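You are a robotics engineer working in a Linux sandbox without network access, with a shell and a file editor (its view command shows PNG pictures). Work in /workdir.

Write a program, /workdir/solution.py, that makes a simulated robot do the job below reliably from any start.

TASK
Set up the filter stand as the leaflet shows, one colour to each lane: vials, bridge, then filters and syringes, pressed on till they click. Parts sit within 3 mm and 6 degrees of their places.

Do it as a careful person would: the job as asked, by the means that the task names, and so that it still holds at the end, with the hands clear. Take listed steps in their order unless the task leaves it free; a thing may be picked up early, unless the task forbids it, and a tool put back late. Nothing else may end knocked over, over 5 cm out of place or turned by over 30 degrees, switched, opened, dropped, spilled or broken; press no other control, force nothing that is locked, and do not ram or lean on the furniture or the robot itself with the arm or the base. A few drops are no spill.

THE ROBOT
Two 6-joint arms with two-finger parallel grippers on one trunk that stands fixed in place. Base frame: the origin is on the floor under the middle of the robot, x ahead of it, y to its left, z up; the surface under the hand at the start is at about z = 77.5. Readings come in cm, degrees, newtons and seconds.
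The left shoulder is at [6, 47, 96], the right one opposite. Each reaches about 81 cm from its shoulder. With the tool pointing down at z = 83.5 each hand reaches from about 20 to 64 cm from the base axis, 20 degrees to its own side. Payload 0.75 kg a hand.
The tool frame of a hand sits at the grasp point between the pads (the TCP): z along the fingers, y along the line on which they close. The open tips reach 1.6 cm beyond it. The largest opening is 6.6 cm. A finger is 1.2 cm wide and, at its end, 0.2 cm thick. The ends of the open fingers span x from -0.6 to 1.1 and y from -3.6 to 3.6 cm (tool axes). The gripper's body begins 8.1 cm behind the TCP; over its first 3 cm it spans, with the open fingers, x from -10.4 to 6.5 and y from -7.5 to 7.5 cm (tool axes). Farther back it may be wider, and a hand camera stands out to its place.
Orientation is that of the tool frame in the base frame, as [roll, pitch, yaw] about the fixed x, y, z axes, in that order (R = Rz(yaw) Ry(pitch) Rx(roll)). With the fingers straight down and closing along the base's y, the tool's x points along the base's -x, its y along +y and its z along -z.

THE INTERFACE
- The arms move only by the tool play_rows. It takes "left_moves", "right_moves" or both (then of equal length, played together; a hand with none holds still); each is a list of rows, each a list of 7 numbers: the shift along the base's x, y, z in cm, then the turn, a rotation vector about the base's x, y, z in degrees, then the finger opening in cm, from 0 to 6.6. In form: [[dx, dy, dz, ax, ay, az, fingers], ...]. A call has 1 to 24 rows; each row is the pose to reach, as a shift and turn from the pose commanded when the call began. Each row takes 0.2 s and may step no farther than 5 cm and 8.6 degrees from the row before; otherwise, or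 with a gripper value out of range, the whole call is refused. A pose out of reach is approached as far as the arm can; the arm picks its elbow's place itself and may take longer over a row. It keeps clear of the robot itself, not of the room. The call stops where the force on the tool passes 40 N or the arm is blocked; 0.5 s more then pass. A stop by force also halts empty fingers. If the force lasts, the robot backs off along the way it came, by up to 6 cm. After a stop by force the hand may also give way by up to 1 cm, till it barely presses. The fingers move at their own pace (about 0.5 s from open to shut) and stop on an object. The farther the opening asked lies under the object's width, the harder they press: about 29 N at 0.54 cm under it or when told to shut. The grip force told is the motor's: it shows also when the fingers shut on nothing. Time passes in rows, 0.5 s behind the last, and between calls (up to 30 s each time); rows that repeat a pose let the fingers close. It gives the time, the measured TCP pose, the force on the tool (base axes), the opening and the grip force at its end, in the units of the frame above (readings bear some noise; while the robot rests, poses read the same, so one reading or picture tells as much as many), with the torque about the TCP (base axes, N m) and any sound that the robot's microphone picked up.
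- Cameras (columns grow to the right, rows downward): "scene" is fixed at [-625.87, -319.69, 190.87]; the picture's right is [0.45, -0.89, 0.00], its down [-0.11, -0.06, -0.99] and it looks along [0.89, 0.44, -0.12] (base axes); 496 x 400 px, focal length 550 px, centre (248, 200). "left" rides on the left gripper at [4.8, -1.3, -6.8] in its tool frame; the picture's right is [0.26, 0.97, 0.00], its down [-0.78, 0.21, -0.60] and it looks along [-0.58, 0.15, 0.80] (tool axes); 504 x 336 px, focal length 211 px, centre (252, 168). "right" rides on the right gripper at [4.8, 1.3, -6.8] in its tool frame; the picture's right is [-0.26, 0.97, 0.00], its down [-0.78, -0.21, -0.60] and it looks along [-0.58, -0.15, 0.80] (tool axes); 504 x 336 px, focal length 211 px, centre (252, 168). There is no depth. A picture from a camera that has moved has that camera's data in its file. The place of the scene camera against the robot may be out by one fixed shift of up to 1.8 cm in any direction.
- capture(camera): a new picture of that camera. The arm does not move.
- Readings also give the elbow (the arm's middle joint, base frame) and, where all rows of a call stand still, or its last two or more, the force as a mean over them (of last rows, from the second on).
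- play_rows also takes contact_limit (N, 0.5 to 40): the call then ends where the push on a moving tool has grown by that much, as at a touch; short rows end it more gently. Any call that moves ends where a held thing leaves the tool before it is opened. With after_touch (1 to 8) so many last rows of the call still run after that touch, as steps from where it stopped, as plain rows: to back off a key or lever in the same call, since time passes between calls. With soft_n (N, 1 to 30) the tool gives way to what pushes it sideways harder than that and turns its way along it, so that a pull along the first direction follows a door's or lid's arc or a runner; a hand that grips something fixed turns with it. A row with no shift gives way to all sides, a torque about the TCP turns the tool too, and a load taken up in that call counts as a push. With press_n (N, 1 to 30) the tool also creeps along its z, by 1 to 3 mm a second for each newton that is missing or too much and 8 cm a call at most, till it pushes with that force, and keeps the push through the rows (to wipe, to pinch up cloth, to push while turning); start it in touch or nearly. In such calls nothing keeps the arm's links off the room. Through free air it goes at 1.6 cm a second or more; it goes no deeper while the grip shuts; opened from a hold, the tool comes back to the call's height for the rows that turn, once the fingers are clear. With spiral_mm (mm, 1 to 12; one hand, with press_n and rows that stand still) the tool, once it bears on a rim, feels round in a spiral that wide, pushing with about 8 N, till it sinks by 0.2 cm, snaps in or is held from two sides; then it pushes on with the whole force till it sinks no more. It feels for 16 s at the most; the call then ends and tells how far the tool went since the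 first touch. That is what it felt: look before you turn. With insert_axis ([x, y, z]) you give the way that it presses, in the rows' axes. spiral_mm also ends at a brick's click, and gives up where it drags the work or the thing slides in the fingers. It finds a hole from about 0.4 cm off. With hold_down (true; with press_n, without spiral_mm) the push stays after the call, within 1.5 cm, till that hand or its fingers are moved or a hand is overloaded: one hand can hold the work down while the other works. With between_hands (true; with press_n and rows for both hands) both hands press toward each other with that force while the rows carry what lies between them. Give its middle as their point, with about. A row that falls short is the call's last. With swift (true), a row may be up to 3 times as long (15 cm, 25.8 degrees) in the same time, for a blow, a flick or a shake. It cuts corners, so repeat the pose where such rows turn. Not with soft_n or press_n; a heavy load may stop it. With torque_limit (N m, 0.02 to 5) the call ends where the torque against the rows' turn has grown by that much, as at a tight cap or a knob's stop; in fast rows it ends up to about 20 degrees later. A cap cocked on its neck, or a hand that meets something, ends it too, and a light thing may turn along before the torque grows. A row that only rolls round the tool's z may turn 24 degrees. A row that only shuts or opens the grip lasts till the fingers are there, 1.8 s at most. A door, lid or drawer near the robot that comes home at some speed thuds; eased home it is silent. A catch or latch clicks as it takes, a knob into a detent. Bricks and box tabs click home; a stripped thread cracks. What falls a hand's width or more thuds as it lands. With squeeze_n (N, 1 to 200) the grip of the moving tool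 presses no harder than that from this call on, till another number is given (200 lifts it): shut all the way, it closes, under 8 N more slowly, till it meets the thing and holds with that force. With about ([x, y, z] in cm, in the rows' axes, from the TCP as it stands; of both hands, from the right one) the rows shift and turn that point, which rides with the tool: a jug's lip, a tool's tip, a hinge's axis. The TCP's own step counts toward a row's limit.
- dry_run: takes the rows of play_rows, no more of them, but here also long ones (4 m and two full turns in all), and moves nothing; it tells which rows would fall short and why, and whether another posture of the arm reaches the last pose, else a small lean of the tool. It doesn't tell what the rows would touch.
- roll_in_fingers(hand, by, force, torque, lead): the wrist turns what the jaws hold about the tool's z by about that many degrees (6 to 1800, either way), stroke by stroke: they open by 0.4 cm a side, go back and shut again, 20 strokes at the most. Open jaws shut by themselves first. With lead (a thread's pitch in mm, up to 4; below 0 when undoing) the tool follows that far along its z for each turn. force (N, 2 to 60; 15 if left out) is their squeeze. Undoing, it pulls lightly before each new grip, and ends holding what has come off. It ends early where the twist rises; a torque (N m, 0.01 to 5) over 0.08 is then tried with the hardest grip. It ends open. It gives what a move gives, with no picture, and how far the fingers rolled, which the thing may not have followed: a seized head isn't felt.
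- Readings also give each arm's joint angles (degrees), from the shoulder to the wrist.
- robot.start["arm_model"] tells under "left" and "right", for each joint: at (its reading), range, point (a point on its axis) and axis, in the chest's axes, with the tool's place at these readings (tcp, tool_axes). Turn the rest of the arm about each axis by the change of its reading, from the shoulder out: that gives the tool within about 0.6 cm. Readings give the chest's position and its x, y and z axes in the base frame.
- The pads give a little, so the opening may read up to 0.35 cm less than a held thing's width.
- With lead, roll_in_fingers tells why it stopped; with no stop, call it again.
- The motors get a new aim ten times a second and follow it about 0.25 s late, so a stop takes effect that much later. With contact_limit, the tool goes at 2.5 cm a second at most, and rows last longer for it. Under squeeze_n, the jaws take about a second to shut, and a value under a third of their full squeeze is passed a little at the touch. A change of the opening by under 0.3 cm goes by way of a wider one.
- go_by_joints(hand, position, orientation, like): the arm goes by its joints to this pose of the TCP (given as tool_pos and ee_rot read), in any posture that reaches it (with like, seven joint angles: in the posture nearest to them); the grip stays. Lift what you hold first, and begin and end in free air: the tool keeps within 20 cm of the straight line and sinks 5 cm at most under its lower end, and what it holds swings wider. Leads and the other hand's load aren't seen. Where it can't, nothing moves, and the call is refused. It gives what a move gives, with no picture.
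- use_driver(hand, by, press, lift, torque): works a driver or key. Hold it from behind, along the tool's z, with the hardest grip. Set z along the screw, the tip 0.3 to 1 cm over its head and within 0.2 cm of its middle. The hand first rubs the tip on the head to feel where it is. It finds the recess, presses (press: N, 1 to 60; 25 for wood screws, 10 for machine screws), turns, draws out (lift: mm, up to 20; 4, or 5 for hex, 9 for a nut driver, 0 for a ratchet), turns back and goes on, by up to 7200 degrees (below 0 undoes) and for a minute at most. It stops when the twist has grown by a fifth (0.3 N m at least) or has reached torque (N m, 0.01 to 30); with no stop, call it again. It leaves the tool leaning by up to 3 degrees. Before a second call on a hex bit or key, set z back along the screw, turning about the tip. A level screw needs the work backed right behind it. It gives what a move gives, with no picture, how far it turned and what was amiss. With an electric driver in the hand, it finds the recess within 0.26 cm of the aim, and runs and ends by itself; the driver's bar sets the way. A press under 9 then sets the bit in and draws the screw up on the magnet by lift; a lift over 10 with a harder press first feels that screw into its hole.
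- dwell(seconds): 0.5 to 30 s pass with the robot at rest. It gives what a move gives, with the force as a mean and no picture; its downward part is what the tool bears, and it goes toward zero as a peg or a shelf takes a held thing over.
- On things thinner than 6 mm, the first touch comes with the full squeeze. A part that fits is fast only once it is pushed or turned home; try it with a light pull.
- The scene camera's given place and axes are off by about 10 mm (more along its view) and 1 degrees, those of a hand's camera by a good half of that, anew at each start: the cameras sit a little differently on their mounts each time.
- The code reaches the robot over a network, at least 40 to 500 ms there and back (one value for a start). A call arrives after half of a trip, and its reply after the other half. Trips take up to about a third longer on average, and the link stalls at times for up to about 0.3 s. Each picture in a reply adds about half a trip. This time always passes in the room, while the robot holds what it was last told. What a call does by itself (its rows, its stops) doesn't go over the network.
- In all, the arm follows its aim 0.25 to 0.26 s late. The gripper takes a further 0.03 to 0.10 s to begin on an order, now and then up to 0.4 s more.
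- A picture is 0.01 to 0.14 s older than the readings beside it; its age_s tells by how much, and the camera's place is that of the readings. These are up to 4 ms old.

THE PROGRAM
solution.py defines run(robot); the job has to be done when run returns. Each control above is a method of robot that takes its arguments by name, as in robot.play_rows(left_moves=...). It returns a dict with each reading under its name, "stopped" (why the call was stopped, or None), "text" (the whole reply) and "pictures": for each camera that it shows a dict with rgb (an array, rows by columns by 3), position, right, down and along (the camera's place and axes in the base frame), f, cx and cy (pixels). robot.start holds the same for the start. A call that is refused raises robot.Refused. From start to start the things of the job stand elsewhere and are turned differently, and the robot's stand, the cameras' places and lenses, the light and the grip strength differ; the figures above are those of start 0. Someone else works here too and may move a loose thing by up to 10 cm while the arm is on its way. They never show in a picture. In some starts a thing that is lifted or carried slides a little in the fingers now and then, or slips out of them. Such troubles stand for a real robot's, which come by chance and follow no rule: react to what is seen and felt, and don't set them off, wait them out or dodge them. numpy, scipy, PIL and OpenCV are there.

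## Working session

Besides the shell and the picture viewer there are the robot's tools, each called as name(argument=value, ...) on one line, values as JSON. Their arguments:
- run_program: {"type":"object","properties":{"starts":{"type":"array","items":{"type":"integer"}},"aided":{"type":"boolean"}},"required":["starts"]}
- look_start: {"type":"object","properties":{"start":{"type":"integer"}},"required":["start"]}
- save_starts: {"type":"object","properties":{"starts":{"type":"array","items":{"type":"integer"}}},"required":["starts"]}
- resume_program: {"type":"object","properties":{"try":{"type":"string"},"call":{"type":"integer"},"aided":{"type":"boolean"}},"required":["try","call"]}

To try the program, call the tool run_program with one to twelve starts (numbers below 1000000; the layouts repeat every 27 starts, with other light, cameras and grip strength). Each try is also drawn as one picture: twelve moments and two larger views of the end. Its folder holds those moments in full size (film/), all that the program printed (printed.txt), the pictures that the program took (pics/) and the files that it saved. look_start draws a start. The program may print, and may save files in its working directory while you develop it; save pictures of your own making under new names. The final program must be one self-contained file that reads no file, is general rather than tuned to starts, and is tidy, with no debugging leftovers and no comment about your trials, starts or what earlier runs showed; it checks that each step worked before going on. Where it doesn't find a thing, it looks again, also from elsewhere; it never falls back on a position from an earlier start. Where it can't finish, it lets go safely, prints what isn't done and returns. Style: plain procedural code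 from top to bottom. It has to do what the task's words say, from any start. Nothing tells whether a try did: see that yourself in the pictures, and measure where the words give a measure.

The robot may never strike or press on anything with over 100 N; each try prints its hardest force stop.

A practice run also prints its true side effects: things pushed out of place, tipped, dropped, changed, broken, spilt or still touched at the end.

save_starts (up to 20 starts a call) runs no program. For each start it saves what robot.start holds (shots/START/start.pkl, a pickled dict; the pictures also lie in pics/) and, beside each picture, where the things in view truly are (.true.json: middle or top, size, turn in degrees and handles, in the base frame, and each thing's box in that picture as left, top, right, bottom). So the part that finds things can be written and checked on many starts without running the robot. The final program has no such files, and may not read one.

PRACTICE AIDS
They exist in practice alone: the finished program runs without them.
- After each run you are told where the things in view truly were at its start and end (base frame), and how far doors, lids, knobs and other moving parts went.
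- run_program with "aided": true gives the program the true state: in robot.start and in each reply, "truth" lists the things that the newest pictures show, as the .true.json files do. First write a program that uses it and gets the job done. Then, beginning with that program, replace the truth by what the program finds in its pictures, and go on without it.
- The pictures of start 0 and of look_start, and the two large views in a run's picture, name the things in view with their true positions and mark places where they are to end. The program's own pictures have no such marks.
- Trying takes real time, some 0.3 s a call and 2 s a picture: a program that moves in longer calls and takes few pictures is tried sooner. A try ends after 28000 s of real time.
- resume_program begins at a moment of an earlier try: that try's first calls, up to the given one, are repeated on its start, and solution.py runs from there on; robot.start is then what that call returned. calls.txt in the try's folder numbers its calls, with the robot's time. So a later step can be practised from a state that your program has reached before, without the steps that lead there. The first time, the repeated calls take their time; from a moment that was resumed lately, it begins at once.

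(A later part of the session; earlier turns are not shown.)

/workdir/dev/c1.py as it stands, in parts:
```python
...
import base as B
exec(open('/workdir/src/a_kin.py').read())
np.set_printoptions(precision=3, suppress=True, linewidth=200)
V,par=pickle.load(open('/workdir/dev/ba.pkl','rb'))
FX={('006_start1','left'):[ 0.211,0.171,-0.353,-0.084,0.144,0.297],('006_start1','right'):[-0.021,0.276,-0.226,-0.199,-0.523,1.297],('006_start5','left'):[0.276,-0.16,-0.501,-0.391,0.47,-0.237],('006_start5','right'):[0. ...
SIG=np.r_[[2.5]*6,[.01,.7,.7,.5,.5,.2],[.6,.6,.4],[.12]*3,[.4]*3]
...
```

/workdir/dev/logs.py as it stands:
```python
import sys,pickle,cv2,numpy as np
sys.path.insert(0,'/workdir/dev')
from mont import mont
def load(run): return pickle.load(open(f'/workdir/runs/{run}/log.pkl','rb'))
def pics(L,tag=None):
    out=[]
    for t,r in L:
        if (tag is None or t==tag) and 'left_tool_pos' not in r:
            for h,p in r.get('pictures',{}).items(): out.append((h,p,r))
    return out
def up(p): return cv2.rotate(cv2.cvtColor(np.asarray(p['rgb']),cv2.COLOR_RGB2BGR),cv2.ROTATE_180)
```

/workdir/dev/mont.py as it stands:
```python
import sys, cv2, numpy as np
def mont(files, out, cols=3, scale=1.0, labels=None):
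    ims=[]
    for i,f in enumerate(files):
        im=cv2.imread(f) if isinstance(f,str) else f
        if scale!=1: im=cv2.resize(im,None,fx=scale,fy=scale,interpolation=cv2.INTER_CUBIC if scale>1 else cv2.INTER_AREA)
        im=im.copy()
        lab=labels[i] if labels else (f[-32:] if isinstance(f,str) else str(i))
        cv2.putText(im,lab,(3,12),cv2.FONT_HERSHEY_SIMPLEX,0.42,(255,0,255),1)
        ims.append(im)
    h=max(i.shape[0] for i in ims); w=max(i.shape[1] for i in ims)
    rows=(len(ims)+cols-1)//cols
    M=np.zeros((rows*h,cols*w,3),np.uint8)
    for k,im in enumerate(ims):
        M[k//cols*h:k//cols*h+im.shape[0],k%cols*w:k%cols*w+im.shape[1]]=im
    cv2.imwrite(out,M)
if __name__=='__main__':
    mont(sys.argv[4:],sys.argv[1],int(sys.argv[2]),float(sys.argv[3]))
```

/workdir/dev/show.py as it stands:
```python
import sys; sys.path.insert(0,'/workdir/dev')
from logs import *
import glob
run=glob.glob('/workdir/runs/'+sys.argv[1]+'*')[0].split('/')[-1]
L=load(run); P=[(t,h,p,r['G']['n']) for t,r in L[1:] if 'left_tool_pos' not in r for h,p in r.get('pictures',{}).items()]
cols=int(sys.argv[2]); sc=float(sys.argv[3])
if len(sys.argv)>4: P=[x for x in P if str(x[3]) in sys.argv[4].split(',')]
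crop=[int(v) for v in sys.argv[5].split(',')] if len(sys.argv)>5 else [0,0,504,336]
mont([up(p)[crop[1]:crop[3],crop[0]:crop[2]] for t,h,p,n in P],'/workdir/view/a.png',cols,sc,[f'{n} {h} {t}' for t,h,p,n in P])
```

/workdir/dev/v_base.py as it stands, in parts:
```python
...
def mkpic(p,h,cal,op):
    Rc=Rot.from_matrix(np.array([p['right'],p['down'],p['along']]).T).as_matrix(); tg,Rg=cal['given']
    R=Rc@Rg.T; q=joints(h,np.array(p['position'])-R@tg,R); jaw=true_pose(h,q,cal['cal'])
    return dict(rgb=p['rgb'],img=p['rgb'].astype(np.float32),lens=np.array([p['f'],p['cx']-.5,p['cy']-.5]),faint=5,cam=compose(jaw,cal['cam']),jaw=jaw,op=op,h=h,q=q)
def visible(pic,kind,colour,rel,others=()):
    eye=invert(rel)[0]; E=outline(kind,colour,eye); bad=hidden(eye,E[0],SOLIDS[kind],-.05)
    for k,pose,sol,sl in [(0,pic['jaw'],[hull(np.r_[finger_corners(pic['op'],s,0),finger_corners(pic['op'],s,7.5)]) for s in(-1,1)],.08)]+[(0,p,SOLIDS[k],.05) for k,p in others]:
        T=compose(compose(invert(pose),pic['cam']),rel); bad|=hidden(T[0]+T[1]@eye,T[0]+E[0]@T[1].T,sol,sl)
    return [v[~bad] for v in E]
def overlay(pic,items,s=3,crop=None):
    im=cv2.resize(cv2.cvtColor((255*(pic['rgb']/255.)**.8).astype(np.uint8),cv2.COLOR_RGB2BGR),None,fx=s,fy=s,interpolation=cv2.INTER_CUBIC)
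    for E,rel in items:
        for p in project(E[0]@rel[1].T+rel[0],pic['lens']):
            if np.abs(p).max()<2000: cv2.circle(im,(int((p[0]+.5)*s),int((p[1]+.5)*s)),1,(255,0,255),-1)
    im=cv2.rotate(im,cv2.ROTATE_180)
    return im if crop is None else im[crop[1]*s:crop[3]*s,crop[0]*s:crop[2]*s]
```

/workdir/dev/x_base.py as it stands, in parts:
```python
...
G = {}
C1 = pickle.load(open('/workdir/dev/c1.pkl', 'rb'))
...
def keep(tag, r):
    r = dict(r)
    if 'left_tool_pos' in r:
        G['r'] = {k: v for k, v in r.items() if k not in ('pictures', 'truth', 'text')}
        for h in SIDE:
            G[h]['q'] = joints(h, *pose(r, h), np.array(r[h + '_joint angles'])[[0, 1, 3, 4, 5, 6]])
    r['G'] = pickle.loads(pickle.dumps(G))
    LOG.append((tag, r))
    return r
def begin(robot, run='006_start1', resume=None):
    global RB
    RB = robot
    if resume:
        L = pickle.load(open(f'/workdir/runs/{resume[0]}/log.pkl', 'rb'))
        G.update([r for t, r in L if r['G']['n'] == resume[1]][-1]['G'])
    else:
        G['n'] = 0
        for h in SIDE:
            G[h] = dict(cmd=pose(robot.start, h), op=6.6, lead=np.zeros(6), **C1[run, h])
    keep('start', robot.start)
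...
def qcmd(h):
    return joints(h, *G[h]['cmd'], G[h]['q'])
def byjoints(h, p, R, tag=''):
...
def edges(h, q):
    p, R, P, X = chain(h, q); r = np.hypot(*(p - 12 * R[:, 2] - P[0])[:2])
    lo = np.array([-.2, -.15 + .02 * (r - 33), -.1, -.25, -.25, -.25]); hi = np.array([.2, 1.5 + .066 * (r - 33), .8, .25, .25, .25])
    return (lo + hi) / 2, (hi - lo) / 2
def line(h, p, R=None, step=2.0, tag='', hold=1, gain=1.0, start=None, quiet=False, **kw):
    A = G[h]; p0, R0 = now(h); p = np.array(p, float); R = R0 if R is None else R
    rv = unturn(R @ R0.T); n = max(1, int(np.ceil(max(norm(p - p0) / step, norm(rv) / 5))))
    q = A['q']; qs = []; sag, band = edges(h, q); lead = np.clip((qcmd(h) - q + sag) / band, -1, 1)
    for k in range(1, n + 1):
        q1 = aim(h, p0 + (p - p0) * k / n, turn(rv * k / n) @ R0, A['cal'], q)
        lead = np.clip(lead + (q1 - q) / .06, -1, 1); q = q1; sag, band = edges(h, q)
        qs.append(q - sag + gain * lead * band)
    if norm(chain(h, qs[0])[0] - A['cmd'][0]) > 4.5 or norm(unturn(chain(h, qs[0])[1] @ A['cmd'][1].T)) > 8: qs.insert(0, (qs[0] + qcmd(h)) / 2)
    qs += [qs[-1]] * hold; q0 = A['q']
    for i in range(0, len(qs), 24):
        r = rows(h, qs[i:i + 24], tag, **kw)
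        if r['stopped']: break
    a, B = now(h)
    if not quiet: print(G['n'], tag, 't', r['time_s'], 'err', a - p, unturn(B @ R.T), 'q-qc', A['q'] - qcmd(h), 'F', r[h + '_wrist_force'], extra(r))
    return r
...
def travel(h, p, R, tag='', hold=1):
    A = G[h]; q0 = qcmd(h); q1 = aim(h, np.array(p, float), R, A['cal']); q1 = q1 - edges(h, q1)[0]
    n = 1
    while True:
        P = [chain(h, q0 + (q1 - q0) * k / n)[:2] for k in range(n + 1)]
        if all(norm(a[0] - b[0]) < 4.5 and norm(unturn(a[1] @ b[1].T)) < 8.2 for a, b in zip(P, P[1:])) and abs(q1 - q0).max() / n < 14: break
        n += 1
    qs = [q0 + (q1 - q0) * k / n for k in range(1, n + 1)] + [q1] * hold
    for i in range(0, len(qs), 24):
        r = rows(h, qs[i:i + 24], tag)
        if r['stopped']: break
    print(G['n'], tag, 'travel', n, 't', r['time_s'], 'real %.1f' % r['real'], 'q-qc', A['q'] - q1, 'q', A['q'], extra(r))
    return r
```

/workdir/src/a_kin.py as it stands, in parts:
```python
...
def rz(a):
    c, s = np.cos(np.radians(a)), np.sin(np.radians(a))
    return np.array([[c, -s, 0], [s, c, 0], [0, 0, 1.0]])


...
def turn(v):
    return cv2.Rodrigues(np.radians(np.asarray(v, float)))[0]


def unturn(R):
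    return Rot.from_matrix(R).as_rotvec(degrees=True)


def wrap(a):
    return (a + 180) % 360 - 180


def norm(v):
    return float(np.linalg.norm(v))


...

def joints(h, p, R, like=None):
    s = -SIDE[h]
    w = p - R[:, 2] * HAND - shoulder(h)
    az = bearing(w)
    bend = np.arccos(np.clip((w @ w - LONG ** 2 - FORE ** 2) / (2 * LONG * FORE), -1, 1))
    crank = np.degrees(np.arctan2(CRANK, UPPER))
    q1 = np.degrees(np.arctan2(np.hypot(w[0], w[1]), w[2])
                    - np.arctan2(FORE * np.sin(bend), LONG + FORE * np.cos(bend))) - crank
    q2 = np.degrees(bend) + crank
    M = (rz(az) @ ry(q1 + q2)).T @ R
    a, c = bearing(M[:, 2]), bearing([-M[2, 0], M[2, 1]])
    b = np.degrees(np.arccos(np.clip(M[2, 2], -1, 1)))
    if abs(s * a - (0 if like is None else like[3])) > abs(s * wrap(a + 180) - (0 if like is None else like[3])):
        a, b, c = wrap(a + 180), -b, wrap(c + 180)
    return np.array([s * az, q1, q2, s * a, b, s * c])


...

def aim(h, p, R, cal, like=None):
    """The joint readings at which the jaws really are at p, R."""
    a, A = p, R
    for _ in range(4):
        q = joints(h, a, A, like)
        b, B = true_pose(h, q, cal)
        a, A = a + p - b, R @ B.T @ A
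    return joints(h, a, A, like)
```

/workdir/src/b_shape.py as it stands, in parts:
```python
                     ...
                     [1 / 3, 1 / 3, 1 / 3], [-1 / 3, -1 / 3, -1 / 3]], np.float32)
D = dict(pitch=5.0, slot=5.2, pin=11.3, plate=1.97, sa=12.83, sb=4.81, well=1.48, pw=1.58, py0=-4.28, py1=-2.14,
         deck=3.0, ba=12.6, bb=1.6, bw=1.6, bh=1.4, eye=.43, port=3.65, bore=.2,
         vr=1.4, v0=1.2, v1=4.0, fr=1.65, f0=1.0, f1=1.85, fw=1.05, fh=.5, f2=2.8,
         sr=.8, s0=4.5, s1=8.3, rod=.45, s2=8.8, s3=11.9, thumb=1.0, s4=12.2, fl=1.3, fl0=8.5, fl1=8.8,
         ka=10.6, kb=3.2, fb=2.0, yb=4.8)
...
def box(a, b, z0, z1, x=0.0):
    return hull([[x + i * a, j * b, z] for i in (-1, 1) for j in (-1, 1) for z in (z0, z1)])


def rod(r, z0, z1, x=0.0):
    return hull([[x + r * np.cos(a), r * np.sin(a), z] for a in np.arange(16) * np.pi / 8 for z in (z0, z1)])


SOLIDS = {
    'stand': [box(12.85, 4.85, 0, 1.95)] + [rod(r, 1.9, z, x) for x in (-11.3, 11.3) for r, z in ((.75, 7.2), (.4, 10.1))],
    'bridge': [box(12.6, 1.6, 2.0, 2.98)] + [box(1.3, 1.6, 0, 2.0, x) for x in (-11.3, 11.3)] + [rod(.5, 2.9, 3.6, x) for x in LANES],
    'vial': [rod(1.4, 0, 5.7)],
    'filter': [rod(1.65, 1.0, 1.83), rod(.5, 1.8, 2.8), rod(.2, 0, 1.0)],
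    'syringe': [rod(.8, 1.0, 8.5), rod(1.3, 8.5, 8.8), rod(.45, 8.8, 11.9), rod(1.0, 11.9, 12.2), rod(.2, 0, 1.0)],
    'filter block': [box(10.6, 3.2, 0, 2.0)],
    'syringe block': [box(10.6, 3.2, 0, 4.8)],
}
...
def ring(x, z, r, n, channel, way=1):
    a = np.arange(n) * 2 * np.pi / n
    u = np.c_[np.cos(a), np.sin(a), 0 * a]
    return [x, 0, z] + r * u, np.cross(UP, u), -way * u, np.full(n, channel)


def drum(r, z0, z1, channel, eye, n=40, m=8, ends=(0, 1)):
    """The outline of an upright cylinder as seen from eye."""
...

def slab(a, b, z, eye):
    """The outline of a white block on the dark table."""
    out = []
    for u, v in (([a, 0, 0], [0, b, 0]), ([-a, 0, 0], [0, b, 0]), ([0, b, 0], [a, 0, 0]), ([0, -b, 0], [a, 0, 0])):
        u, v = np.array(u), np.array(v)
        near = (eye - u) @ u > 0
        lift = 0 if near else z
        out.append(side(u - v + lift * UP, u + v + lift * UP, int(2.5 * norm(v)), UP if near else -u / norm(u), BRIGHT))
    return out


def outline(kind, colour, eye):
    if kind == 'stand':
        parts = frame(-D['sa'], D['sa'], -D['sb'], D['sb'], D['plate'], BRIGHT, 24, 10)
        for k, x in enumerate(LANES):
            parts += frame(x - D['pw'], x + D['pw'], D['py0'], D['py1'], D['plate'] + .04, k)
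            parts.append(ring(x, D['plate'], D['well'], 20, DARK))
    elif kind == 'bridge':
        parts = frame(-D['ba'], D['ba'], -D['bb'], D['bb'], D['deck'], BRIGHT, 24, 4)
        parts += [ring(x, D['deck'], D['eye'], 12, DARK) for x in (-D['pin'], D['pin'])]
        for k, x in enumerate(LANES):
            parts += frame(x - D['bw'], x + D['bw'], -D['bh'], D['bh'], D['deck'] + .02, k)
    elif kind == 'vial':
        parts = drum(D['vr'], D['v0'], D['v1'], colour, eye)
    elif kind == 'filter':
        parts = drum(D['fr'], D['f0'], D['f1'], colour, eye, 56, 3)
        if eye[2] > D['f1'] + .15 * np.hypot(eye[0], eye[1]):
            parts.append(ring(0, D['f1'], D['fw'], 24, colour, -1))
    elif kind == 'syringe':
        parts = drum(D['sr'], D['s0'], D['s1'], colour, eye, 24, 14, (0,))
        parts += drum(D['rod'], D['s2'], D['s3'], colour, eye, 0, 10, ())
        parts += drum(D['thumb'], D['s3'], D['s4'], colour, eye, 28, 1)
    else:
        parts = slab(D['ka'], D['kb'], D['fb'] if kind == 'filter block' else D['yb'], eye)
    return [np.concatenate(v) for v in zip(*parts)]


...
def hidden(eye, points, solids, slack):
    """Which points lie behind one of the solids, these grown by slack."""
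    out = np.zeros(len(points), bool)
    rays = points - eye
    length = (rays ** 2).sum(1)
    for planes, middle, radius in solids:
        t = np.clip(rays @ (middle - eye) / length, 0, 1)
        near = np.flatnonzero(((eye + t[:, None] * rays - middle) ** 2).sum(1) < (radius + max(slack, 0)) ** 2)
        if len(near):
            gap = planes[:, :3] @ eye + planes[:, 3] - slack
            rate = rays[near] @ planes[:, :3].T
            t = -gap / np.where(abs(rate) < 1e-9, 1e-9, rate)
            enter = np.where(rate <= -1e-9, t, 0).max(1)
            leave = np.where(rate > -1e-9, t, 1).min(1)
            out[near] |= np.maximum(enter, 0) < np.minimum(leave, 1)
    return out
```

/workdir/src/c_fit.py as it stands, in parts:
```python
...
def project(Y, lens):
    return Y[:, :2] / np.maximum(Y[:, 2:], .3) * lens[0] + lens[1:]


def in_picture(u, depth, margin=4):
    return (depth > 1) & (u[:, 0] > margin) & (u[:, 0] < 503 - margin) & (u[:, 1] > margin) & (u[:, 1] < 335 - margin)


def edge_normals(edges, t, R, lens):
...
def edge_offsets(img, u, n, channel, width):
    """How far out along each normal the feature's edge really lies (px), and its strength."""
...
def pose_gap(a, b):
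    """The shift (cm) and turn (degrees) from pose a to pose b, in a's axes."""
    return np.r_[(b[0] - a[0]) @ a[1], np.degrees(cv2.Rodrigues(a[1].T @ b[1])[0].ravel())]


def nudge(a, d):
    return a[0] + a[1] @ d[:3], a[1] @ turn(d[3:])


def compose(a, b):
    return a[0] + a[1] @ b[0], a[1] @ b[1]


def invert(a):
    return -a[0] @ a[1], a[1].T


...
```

run_program(starts=[1], aided=true)

```text
start 1: the program ran to its end; ended at 48 s after 38 calls; force stops 0; side effects: none; picture: runs/009_start1/film.png
truly, at the start (base frame, cm): filter stand middle [52.9, -1.4, 82.5], turned -89.0 degrees; port bridge middle [40.9, -3.4, 79.3], turned 91.0 degrees; collecting vial middle [65.3, -8.8, 80.3], turned 138.0 degrees; collecting vial middle [37.9, 39.5, 80.3], turned 170.0 degrees; collecting vial middle [63.8, 10.1, 80.3], turned -159.0 degrees; collecting vial middle [34.5, 2.4, 80.3], turned 142.0 degrees; disc filter middle [42.2, -28.1, 79.9], turned -109.0 degrees; sample syringe middle [53.7, -37.3, 84.4], turned -117.0 degrees; disc filter middle [38.9, -37.9, 79.9], turned -109.0 degrees; sample syringe middle [56.1, -32.6, 84.4], turned -117.0 degrees; disc filter middle [43.8, -23.2, 79.9], turned -109.0 degrees; sample syringe middle [60.8, -23.4, 84.4], turned -117.0 degrees; disc filter middle [40.5, -33.0, 79.9], turned -109.0 degrees; sample syringe middle [58.5, -28.0, 84.4], turned -117.0 degrees; filter block middle [41.4, -30.6, 78.5], turned -109.0 degrees; vial tray middle [49.0, 27.0, 78.1], turned -90.0 degrees
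truly, at the end (base frame, cm): filter stand middle [52.9, -1.4, 82.5], turned -89.0 degrees; port bridge middle [40.9, -3.4, 79.3], turned 91.0 degrees; collecting vial middle [65.3, -8.8, 80.3], turned 138.0 degrees; collecting vial middle [37.9, 39.5, 80.3], turned 170.0 degrees; collecting vial middle [63.8, 10.1, 80.3], turned -159.0 degrees; collecting vial middle [34.5, 2.4, 80.3], turned 142.0 degrees; disc filter middle [42.2, -28.1, 79.9], turned -109.0 degrees; sample syringe middle [53.7, -37.3, 84.4], turned -117.0 degrees; disc filter middle [38.9, -37.9, 79.9], turned -109.0 degrees; sample syringe middle [56.1, -32.6, 84.4], turned -117.0 degrees; disc filter middle [43.8, -23.2, 79.9], turned -109.0 degrees; sample syringe middle [60.8, -23.4, 84.4], turned -117.0 degrees; disc filter middle [40.5, -33.0, 79.9], turned -109.0 degrees; sample syringe middle [58.5, -28.0, 84.4], turned -117.0 degrees; filter block middle [41.4, -30.6, 78.5], turned -109.0 degrees; vial tray middle [49.0, 27.0, 78.1], turned -90.0 degrees
s)"]
[ 45.78 -30.04  91.72]
16  travel 5 t 23.1 real 2.0 q-qc [-0.12  0.83 -0.54  6.13  2.35 -1.58] q [ 25.54   5.58 116.74  -9.45  32.24  29.55] []
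[ 51.82 -26.09  88.43]
18  travel 3 t 25.3 real 1.8 q-qc [-0.18 -0.89  0.12 11.04  0.67 -6.88] q [ 28.    16.56 110.32 -33.34  19.05  54.22] []
[ 52.59 -24.94  86.57]
20  travel 9 t 27.7 real 1.9 q-qc [ -3.66  -4.41  -2.63 -27.15  28.91  24.67] q [ 30.95  19.46 110.48  50.3    2.1  -25.02] ["right hand out of reach, approached as far as the arm can: row 5 (row 5: the arm can't take that pose from this posture; short by 0.8 cm and 4.0 degrees)"]
[ 51.31 -24.87  88.12]
22  travel 16 t 29.1 real 1.1 q-qc [  -8.22   -3.94    4.2   129.49  -40.14 -144.88] q [ 30.96  19.66 110.53  57.03   2.2  -31.48] ["right hand out of reach, approached as far as the arm can: row 1 (row 1: the arm can't take that pose from this posture; short by 2.0 cm and 6.0 degrees)"]
[ 54.48 -25.13  86.96]
24  travel 7 t 30.6 real 1.1 q-qc [  5.74  -4.28  -6.32  53.5   24.14 -36.43] q [ 30.89  19.77 110.57  67.25   2.41 -42.9 ] ["right hand out of reach, approached as far as the arm can: row 1 (row 1: the arm can't take that pose from this posture; short by 2.0 cm and 6.0 degrees)"]
[ 52.71 -26.35  93.93]
26  travel 6 t 32.0 real 1.2 q-qc [  6.95  -2.3   28.83  67.29 -58.24 -53.43] q [ 30.81  19.79 110.5   66.02   2.66 -41.14] ["right hand out of reach, approached as far as the arm can: row 1 (row 1: the arm can't take that pose from this posture; short by 1.3 cm and 7.0 degrees)"]
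28  travel 7 t 35.3 real 2.6 q-qc [ 24.53  -2.32  22.63 -38.12 -38.39  56.54] q [ 62.3  -20.11 133.63 -42.89  40.95  97.53] []
[30.56  4.55 88.84]
29  travel 7 t 37.9 real 2.7 q-qc [-0.28 -0.63  0.62  0.93 -0.17 -0.46] q [58.27 35.95 66.66  5.32 84.79  8.34] []
[30.1   3.59 85.2 ]
31  travel 4 t 40.3 real 1.9 q-qc [-0.51  1.12  0.81  0.89 -0.39 -1.23] q [60.82 31.93 84.29  0.37 59.07 32.25] []
[33.06  5.98 84.45]
33  travel 6 t 43.1 real 2.8 q-qc [-0.54  1.43 -0.15  2.01  1.16 -1.98] q [ 53.33  24.97 100.6   13.42  35.69 -23.76] []
[30.19  5.95 81.97]
35  travel 7 t 46.0 real 1.8 q-qc [-0.23  0.46  0.76  3.56 -0.23 -3.66] q [ 61.81  22.19 117.98 -51.     9.04  63.61] []
[31.34  6.13 80.58]
37  travel 5 t 47.7 real 1.1 q-qc [  3.83  -3.34  -4.66 -41.3   21.23  50.21] q [ 60.86  22.17 119.93 -41.38   1.38  51.06] ["left hand out of reach, approached as far as the arm can: row 2 (row 2: the arm can't take that pose from this posture; short by 0.4 cm and 3.0 degrees)"]
```

```bash
cd /workdir; python dev/show.py 009 4 0.75
```

```text
(no output)
```

View /workdir/view/a.png

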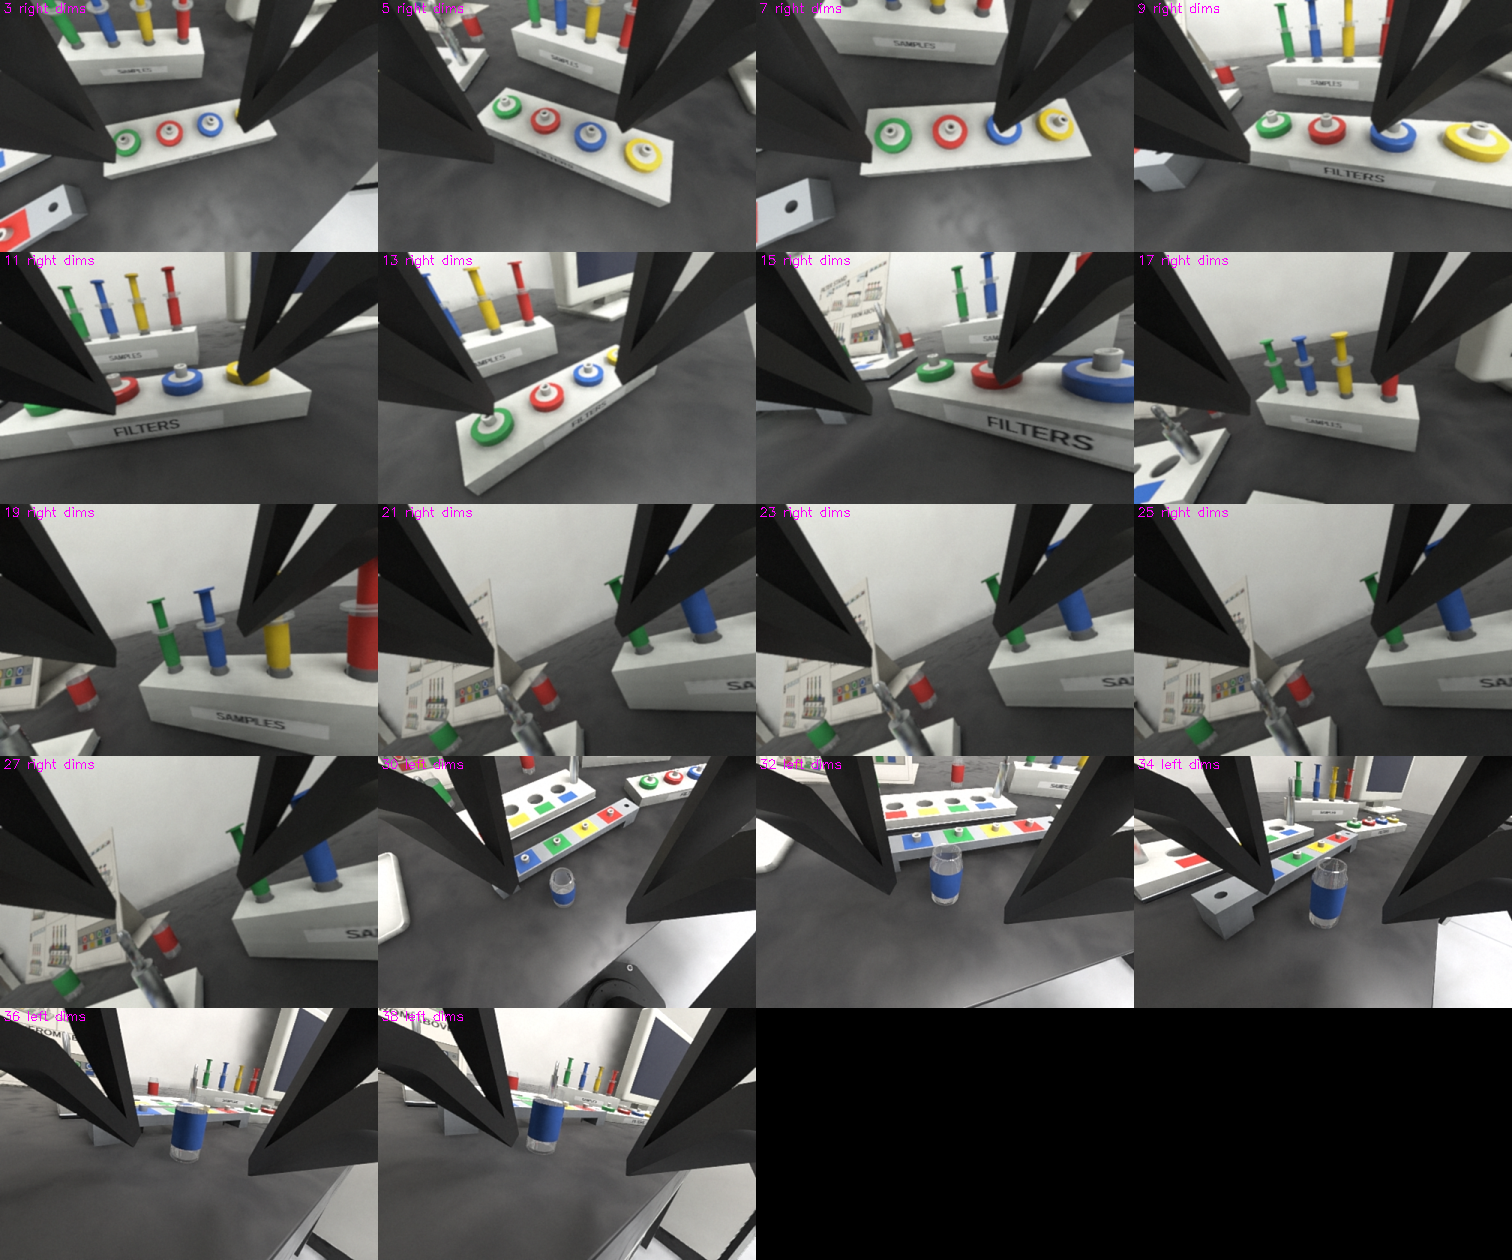

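```bash
cd /workdir; python - <<'E'
s=open('src/a_kin.py').read()
s=s.replace('''    if abs(s * a - (0 if like is None else like[3])) > abs(s * wrap(a + 180) - (0 if like is None else like[3])):
        a, b, c = wrap(a + 180), -b, wrap(c + 180)
''','').replace('def joints(h, p, R, like=None):','def joints(h, p, R):').replace('def aim(h, p, R, cal, like=None):','def aim(h, p, R, cal):').replace('joints(h, a, A, like)','joints(h, a, A)')
open('src/a_kin.py','w').write(s)
s=open('dev/x_base.py').read()
s=s.replace(", np.array(r[h + '_joint angles'])[[0, 1, 3, 4, 5, 6]])",")").replace("joints(h, *G[h]['cmd'], G[h]['q'])","joints(h, *G[h]['cmd'])").replace("A['cal'], q)","A['cal'])")
open('dev/x_base.py','w').write(s)
s=open('src/b_shape.py').read()
s=s.replace("""            leave = np.where(rate > -1e-9, t, 1).min(1)
            out[near] |= np.maximum(enter, 0) < np.minimum(leave, 1)""","""            leave = np.where(rate > -1e-9, t, 1).min(1)
            out[near] |= np.maximum(enter, 0) < np.minimum(leave, 1 - .25 / np.sqrt(length[near]))""")
s=s.replace("'vial': [rod(1.4, 0, 5.7)],","'vial': [rod(1.4, 1.3, 4.3), rod(1.4, 0, 5.7)],")
s=s.replace("vr=1.4, v0=1.2, v1=4.0, fr=1.65, f0=1.0, f1=1.85,","vr=1.415, v0=1.29, v1=4.3, fr=1.65, f0=1.1, f1=1.95,").replace("sr=.8, s0=4.5,","sr=.85, s0=4.9,")
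s=s.replace("rod(1.65, 1.0, 1.83)","rod(1.63, 1.15, 1.9)")
open('src/b_shape.py','w').write(s)
s=open('dev/v_base.py').read()
s=s.replace("bad=hidden(eye,E[0],SOLIDS[kind],-.05)","bad=hidden(eye,E[0],SOLIDS[kind][:1 if kind=='vial' else 9],-.06)")
open('dev/v_base.py','w').write(s)
E
cat > dev/dims.py <<'E'
from v_base import *
PICS=[]
for run,use in (('006_start1',None),('009_start1',(3,5,7,9,11,13,15,17,19,21,30,32,34,36,38))):
    for t,r in load(run)[1:]:
        if 'left_tool_pos' in r or (use is None and t!='cal') or (use and r['G']['n'] not in use): continue
        for h,p in r['pictures'].items():
            P=mkpic(p,h,C1['006_start1',h],6.6); P['n']=r['G']['n'] if use else 0; P['cam0']=P['cam']; PICS.append(P)
TH=[('vial',0,[65.2,-8.85,77.5],0),('vial',2,[63.85,10.05,77.5],0),('vial',3,[34.55,2.3,77.5],0),
 ('filter',2,[43.8,-23.2,78.5],0),('filter',0,[42.2,-28.1,78.5],0),('filter',3,[40.5,-33,78.5],0),('filter',1,[38.9,-37.9,78.5],0),
 ('syringe',2,[60.8,-23.4,78.3],0),('syringe',3,[58.5,-28,78.3],0),('syringe',1,[56.1,-32.6,78.3],0),('syringe',0,[53.7,-37.3,78.3],0),
 ('filter block',0,[41.4,-30.6,77.5],-109),('syringe block',0,[57.3,-30.3,77.5],-117),('stand',0,[52.9,-1.4,77.5],-89),('bridge',0,[40.9,-3.4,77.5],91)]
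pose=[(np.array(t[2],float),rz(t[3])) for t in TH]; pose0=list(pose)
FREE={'vial':['vr','v0','v1'],'filter':['fr','f0','f1','fw'],'syringe':['sr','s0','rod','s3','thumb','s4'],'filter block':['ka','kb','fb'],'syringe block':['ka','kb','yb'],'stand':['plate','sa','sb','well'],'bridge':['deck','ba','bb','eye','bh']}
names=sorted(set(sum(FREE.values(),[]))); N=len(names)+3*len(TH)
for it,W in enumerate((10,8,6,5,4,3,3,2,2,1.5,1.5,1.5)):
    H=np.eye(N)*1e-1; g=np.zeros(N); keep=[]; rs={}
    if it<3: H[:len(names),:len(names)]+=1e6*np.eye(len(names))
    for i in range(len(TH)):
        k=len(names)+3*i; w=np.array([1/.04,1/.04,1/.4])**2; H[k:k+3,k:k+3]+=np.diag(w); g[k:k+3]-=w*np.r_[(pose[i][0]-pose0[i][0])[:2],unturn(pose[i][1]@pose0[i][1].T)[2]]
    for P in PICS:
        JJ=[];JP=[];OO=[];WW=[]; P['items']=[]
        for i,t in enumerate(TH):
            kind=t[0]; rel=compose(invert(P['cam']),pose[i])
            if norm(rel[0])>38: continue
            E=visible(P,kind,t[1],rel,[(u[0],pose[j]) for j,u in enumerate(TH) if j!=i and norm(pose[j][0]-pose[i][0])<25])
            if len(E[0])<12: continue
            X,u,n=edge_normals(E,*rel,P['lens']); off,st=edge_offsets(P['img'],u,n,E[3],W); ok=in_picture(u,X[:,2])&(st>5)
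            if ok.sum()<12: continue
            w=ok/(1+(off/(.3*W))**2)**2/.45**2; rs.setdefault(kind,[]).extend(off[ok]); eye=invert(rel)[0]; E0=outline(kind,t[1],eye)[0]
            idx=((E0[None]-E[0][:,None])**2).sum(2).argmin(1); J=np.zeros((len(u),N)); f=lambda Y:((project(Y,P['lens'])-u)*n).sum(1)/1e-4
            for name in FREE[kind]:
                D[name]+=1e-4; E1=outline(kind,t[1],eye)[0]; D[name]-=1e-4
                if len(E1)==len(E0): J[:,names.index(name)]=f(E1[idx]@rel[1].T+rel[0])
            for k in range(2): J[:,len(names)+3*i+k]=f(X+1e-4*P['cam'][1][k])
            J[:,len(names)+3*i+2]=f(E[0]@(rel[1]@rz(1e-4)).T+rel[0])
            JP.append(np.array([f((X-d[:3])@turn(d[3:])) for d in np.eye(6)*1e-4]).T); JJ.append(J);OO.append(off);WW.append(w); P['items'].append((E,rel))
        if not JJ: keep.append(None); continue
        J,Jp,o,w=np.vstack(JJ),np.vstack(JP),np.concatenate(OO),np.concatenate(WW); Pr=np.diag(1/np.array([.15]*3+[.3]*3)**2)
        A=np.linalg.inv(Jp.T@(Jp*w[:,None])+Pr); B=Jp.T@(J*w[:,None]); a=Jp.T@(w*o)-Pr@pose_gap(P['cam0'],P['cam'])
        H+=J.T@(J*w[:,None])-B.T@A@B; g+=J.T@(w*o)-B.T@A@a; keep.append((A,B,a))
    d=np.linalg.solve(H,g)
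    for k,name in enumerate(names): D[name]+=d[k]
    for i in range(len(TH)):
        e=d[len(names)+3*i:][:3]; pose[i]=(pose[i][0]+[e[0],e[1],0],rz(e[2])@pose[i][1])
    for P,k in zip(PICS,keep):
        if k: P['cam']=nudge(P['cam'],k[0]@(k[2]-k[1]@d)); P['jaw']=compose(P['cam'],invert(C1['006_start1',P['h']]['cam']))
print({k:(len(v),round(float(np.median(np.abs(v))),3)) for k,v in rs.items()})
print({k:round(float(D[k]),3) for k in names})
for t,p in zip(TH,pose): print(t[0],p[0][:2]-t[2][:2],end='; ')
print()
for P in PICS:
    if P['n']: print(P['n'],P['cam'][0]-P['cam0'][0],unturn(P['cam'][1]@P['cam0'][1].T))
pickle.dump((PICS,TH,pose),open('dims.pkl','wb'))
S={P['n']:P for P in PICS}
mont([overlay(S[9],S[9]['items'],4,(130,20,504,220)),overlay(S[19],S[19]['items'],4,(130,90,504,290))],'/workdir/view/a.png',1)
E
cd dev; time python dims.py
```

```text
{'vial': (1606, 0.106), 'stand': (6681, 0.153), 'bridge': (2979, 0.091), 'filter': (1551, 0.15), 'filter block': (352, 0.136), 'syringe': (1242, 0.163), 'syringe block': (376, 0.083)}
{'ba': 12.652, 'bb': 1.628, 'bh': 1.392, 'deck': 2.876, 'eye': 0.403, 'f0': 1.104, 'f1': 1.91, 'fb': 2.024, 'fr': 1.584, 'fw': 1.067, 'ka': 10.662, 'kb': 3.192, 'plate': 1.875, 'rod': 0.437, 's0': 4.827, 's3': 11.829, 's4': 12.026, 'sa': 12.866, 'sb': 4.831, 'sr': 0.847, 'thumb': 0.779, 'v0': 1.315, 'v1': 4.464, 'vr': 1.421, 'well': 1.451, 'yb': 4.757}
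vial [0.013 0.04 ]; vial [0.064 0.026]; vial [0.037 0.08 ]; filter [0.018 0.06 ]; filter [-0.051  0.02 ]; filter [-0.026 -0.016]; filter [-0.1   -0.055]; syringe [ 0.044 -0.024]; syringe [-0.034 -0.058]; syringe [-0.002 -0.087]; syringe [-0.001 -0.011]; filter block [-0.022  0.02 ]; syringe block [-0.046 -0.034]; stand [0.077 0.036]; bridge [0.081 0.041]; 
3 [-0.042 -0.133 -0.208] [ 0.044 -0.362  0.302]
5 [ 0.004 -0.083 -0.265] [-0.068 -0.437  0.26 ]
7 [-0.044 -0.068 -0.2  ] [-0.002 -0.401  0.273]
9 [ 0.041 -0.071 -0.25 ] [ 0.075 -0.369  0.38 ]
11 [ 0.071 -0.066 -0.238] [ 0.108 -0.262  0.299]
13 [ 0.031 -0.066 -0.222] [ 0.025 -0.341  0.292]
15 [ 0.033 -0.118 -0.377] [ 0.409 -0.391  0.397]
17 [ 0.106 -0.016 -0.141] [-0.111 -0.16   0.226]
19 [ 0.008 -0.014 -0.132] [ 0.071 -0.329  0.212]
21 [ 0.056  0.045 -0.069] [ 0.079 -0.108  0.005]
30 [-0.061 -0.055 -0.154] [-0.073 -0.258  0.145]
32 [-0.121 -0.09  -0.111] [ 0.031 -0.203  0.203]
34 [-0.065  0.019 -0.158] [-0.161 -0.234 -0.004]
36 [-0.252  0.077 -0.167] [-0.272 -0.135  0.041]
38 [-0.237  0.086 -0.149] [-0.328 -0.148 -0.004]
real	0m19.937s
user	0m37.447s
sys	0m0.566s
```

View /workdir/view/a.png

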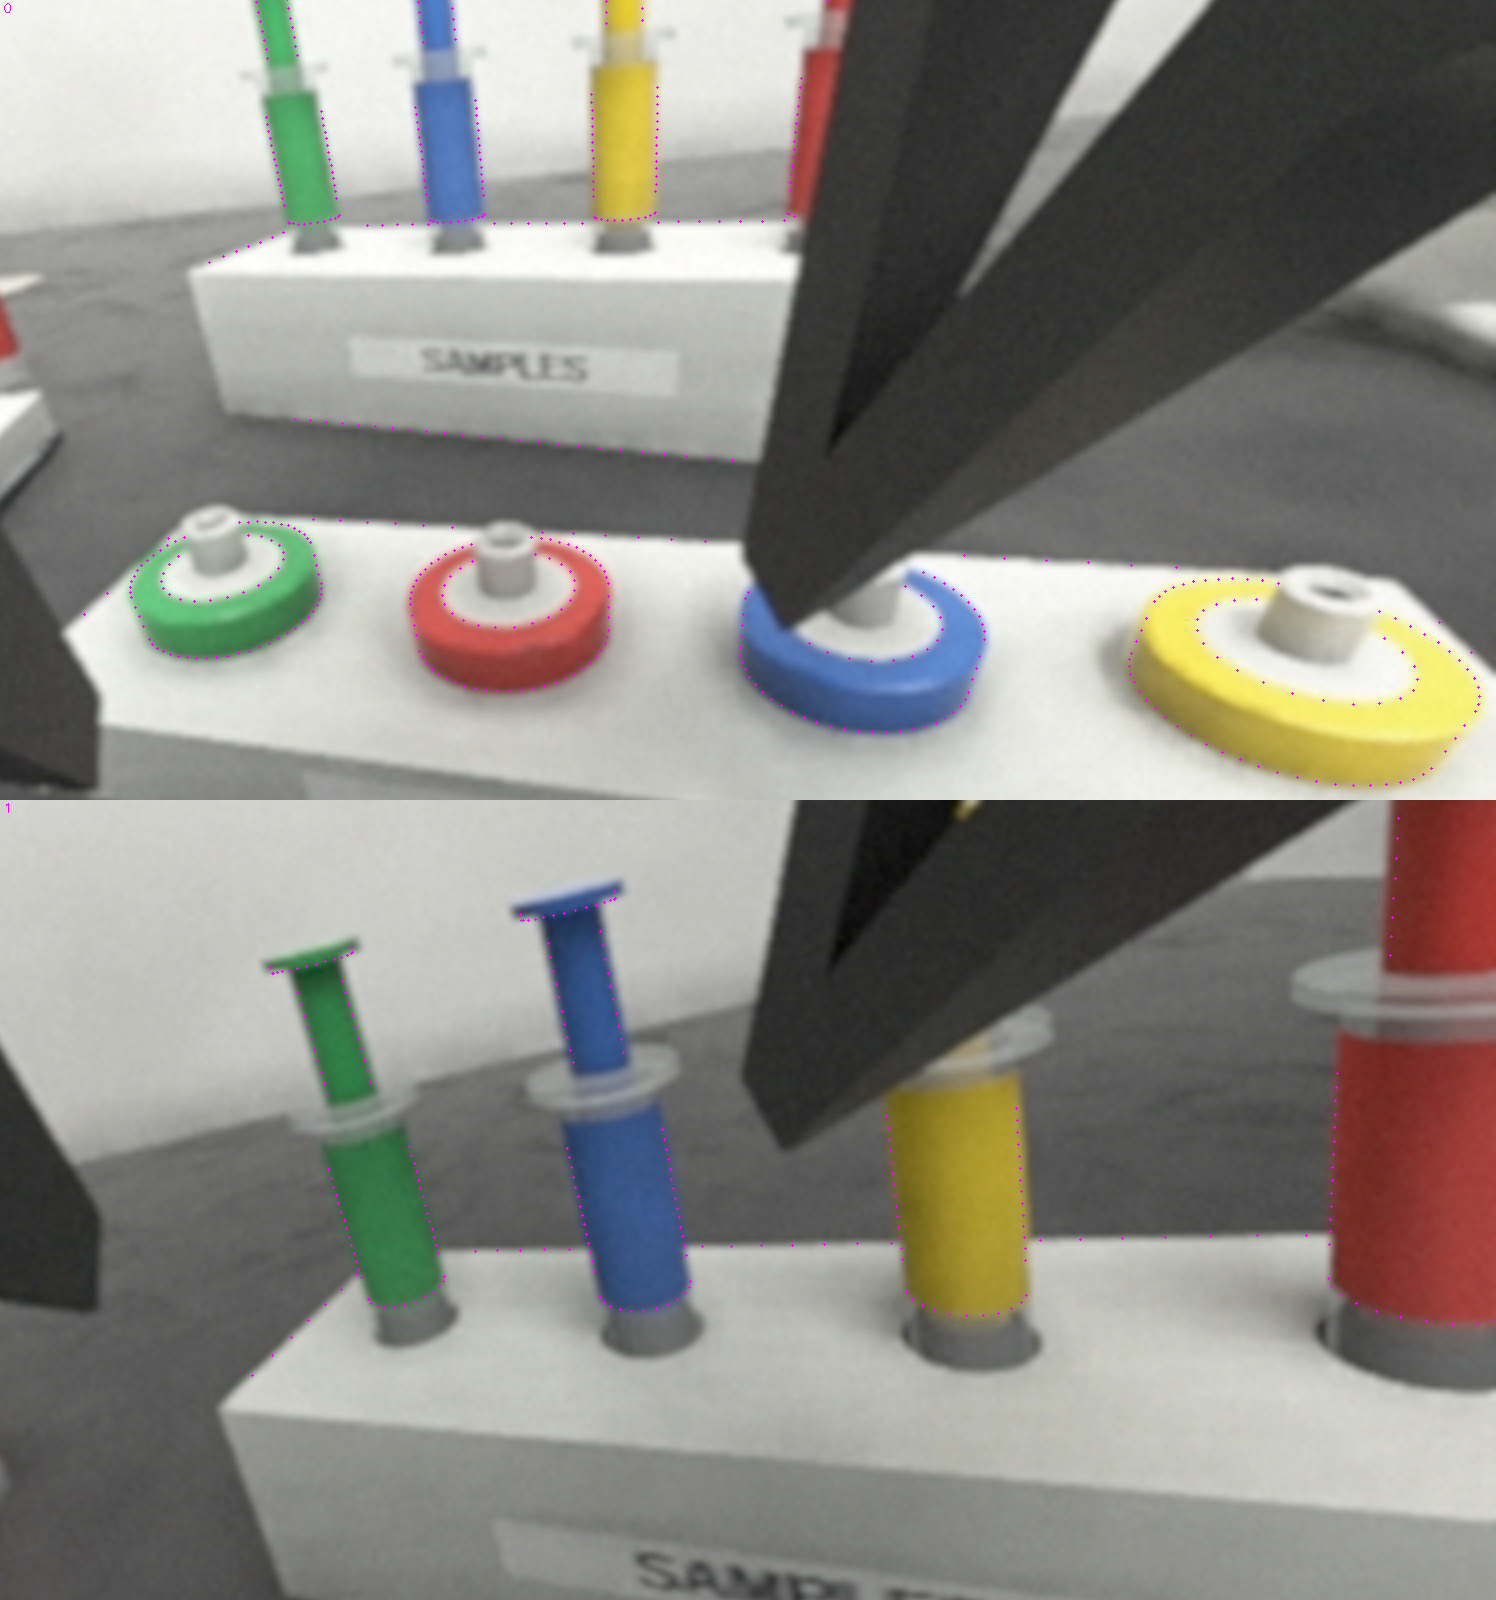

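```bash
cd /workdir; python - <<'E'
s=open('src/b_shape.py').read()
s=s.replace('''def slab(a, b, z, eye):''','''def rounded(parts, fillet, eye):
    """An outline grown by the radius of its rounded edges."""
    P, T, I, K = (np.concatenate(v) for v in zip(*parts))
    n = np.cross(T, P - eye)
    n *= -np.sign((n * I).sum(1))[:, None] / np.linalg.norm(n, axis=1, keepdims=True)
    return [(P + fillet * n, T, -n, K)]


def slab(a, b, z, eye):''')
s=s.replace("parts = drum(D['fr'], D['f0'], D['f1'], colour, eye, 56, 3)","parts = rounded(drum(D['fr'] - D['ff'], D['f0'] + D['ff'], D['f1'] - D['ff'], colour, eye, 56, 3), D['ff'], eye)")
s=s.replace("parts.append(ring(0, D['f1'], D['fw'], 24, colour, -1))","parts.append(ring(0, D['fz'], D['fw'], 24, colour, -1))")
s=s.replace("fr=1.65, f0=1.1, f1=1.95,","fr=1.65, f0=1.05, f1=1.95, ff=.15, fz=1.95,")
s=s.replace("""        parts = drum(D['sr'], D['s0'], D['s1'], colour, eye, 24, 14, (0,))
""","""        parts = drum(D['sr'], D['s0'], D['s1'], colour, eye, 24, 14, (0, 1) if eye[2] < D['s1'] else (0,))
""")
s=s.replace("s1=8.3, rod=.45, s2=8.8, s3=11.9, thumb=1.0, s4=12.2,","s1=8.2, rod=.44, s2=9.0, s3=11.95, thumb=.85, s4=12.15,")
s=s.replace("rod(.8, 1.0, 8.5), rod(1.3, 8.5, 8.8), rod(.45, 8.8, 11.9), rod(1.0, 11.9, 12.2), rod(.2, 0, 1.0)]","rod(.84, 1.0, 8.2), rod(.44, 8.2, 12.0), rod(.8, 12.0, 12.1), rod(1.3, 8.5, 8.8), rod(.2, 0, 1.0)]")
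s=s.replace("rod(1.63, 1.15, 1.9)","rod(1.6, 1.15, 1.85)")
open('src/b_shape.py','w').write(s)
s=open('dev/v_base.py').read()
s=s.replace("[:1 if kind=='vial' else 9]","[:{'vial':1,'syringe':3}.get(kind,9)]")
open('dev/v_base.py','w').write(s)
s=open('dev/dims.py').read()
s=s.replace("['fr','f0','f1','fw']","['fr','f0','f1','fw','ff','fz']").replace("['sr','s0','rod'","['sr','s0','s1','rod'").replace("[.15]*3+[.3]*3","[.3]*3+[.5]*3").replace("(10,8,6,5,4,3,3,2,2,1.5,1.5,1.5)","(10,8,6,5,4,3,3,2,2,2,2,1.5,1.5,1.5,1.5,1.5,1.5,1.5)")
open('dev/dims.py','w').write(s)
E
cd dev; time OMP_NUM_THREADS=1 python dims.py | head -3
```

```text
{'vial': (1654, 0.101), 'stand': (6098, 0.148), 'bridge': (2167, 0.087), 'filter': (1499, 0.123), 'filter block': (371, 0.088), 'syringe': (1401, 0.147), 'syringe block': (378, 0.079)}
{'ba': 12.638, 'bb': 1.628, 'bh': 1.393, 'deck': 2.73, 'eye': 0.417, 'f0': 0.883, 'f1': 1.859, 'fb': 1.919, 'ff': 0.198, 'fr': 1.607, 'fw': 1.068, 'fz': 1.788, 'ka': 10.621, 'kb': 3.225, 'plate': 1.757, 'rod': 0.442, 's0': 4.77, 's1': 8.302, 's3': 11.764, 's4': 11.997, 'sa': 12.861, 'sb': 4.835, 'sr': 0.85, 'thumb': 0.819, 'v0': 1.224, 'v1': 4.377, 'vr': 1.42, 'well': 1.453, 'yb': 4.704}
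vial [0.012 0.041]; vial [0.023 0.022]; vial [-0.001  0.086]; filter [0.04  0.035]; filter [-0.019  0.009]; filter [ 0.018 -0.016]; filter [-0.049 -0.044]; syringe [ 0.036 -0.011]; syringe [-0.044 -0.044]; syringe [-0.012 -0.068]; syringe [-0.001  0.004]; filter block [-0.033  0.034]; syringe block [-0.058 -0.018]; stand [0.065 0.015]; bridge [ 0.072 -0.003]; 
real	0m26.848s
user	0m26.586s
sys	0m0.206s
```

```bash
cd /workdir; python - <<'E'
import re
s=open('src/b_shape.py').read()
i=s.index('D = dict('); j=s.index('LANES =')
s=s[:i]+'''D = dict(pitch=5.0, slot=5.2, pin=11.3, plate=1.9, sa=12.85, sb=4.83, well=1.46, pw=1.58, py0=-4.28, py1=-2.14,
         deck=2.9, ba=12.63, bb=1.63, bw=1.6, bh=1.39, eye=.42, port=3.6,
         vr=1.42, v0=1.38, v1=4.53, fr=1.61, f0=1.03, f1=2.0, ff=.2, fz=1.94, fw=1.07, f2=2.8,
         sr=.85, s0=4.92, s1=8.45, rod=.44, s2=9.1, s3=11.92, thumb=.82, s4=12.15,
         ka=10.62, kb=3.22, fb=2.0, yb=4.8)
'''+s[j:]
s=s.replace("box(12.85, 4.85, 0, 1.95)","box(12.85, 4.85, 0, 1.88)").replace("box(12.6, 1.6, 2.0, 2.98)","box(12.6, 1.6, 2.0, 2.88)").replace("rod(.5, 2.9, 3.6, x)","rod(.5, 2.8, 3.6, x)").replace("rod(1.4, 1.3, 4.3)","rod(1.4, 1.4, 4.5)").replace("rod(1.6, 1.15, 1.85)","rod(1.57, 1.15, 1.9)").replace("rod(.84, 1.0, 8.2), rod(.44, 8.2, 12.0)","rod(.84, 1.0, 8.4), rod(.44, 8.2, 12.0)").replace("rod(1.3, 8.5, 8.8)","rod(1.3, 8.8, 9.05)")
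open('src/b_shape.py','w').write(s)
import sys; sys.path.insert(0,'dev')
from logs import *
L=load('006_start5'); S=set()
for t,r in L:
    for x in r.get('truth',[]): S.add((x['name'],tuple(x['centre']),x['yaw']))
for x in sorted(S): print(x)
P=pics(L,'cal')
mont([up(P[i][1]) for i in (0,5,17,22)],'view/a.png',2)
E
```

```text
('collecting vial', (34.7, 14.3, 80.3), -115.0)
('collecting vial', (52.8, 30.3, 80.3), -63.0)
('collecting vial', (56.7, 24.0, 80.3), -174.0)
('collecting vial', (59.8, 29.9, 80.3), 113.0)
('disc filter', (31.6, -40.9, 79.9), -127.0)
('disc filter', (34.7, -36.7, 79.9), -127.0)
('disc filter', (37.8, -32.5, 79.9), -127.0)
('disc filter', (40.9, -28.4, 79.9), -127.0)
('filter block', (36.2, -34.6, 78.5), -127.0)
('filter leaflet', (76.2, 5.6, 90.8), -83.0)
('filter stand', (45.5, -2.0, 82.5), -97.0)
('monitor', (49.4, -71.6, 95.5), -102.0)
('port bridge', (32.3, -7.4, 79.3), -90.0)
('sample syringe', (52.3, -45.8, 84.4), -97.0)
('sample syringe', (52.9, -40.7, 84.4), -97.0)
('sample syringe', (53.6, -35.5, 84.4), -97.0)
('sample syringe', (54.3, -30.4, 84.4), -97.0)
('syringe block', (53.3, -38.1, 79.9), -97.0)
('vial tray', (44.0, 22.0, 78.1), -90.0)
```

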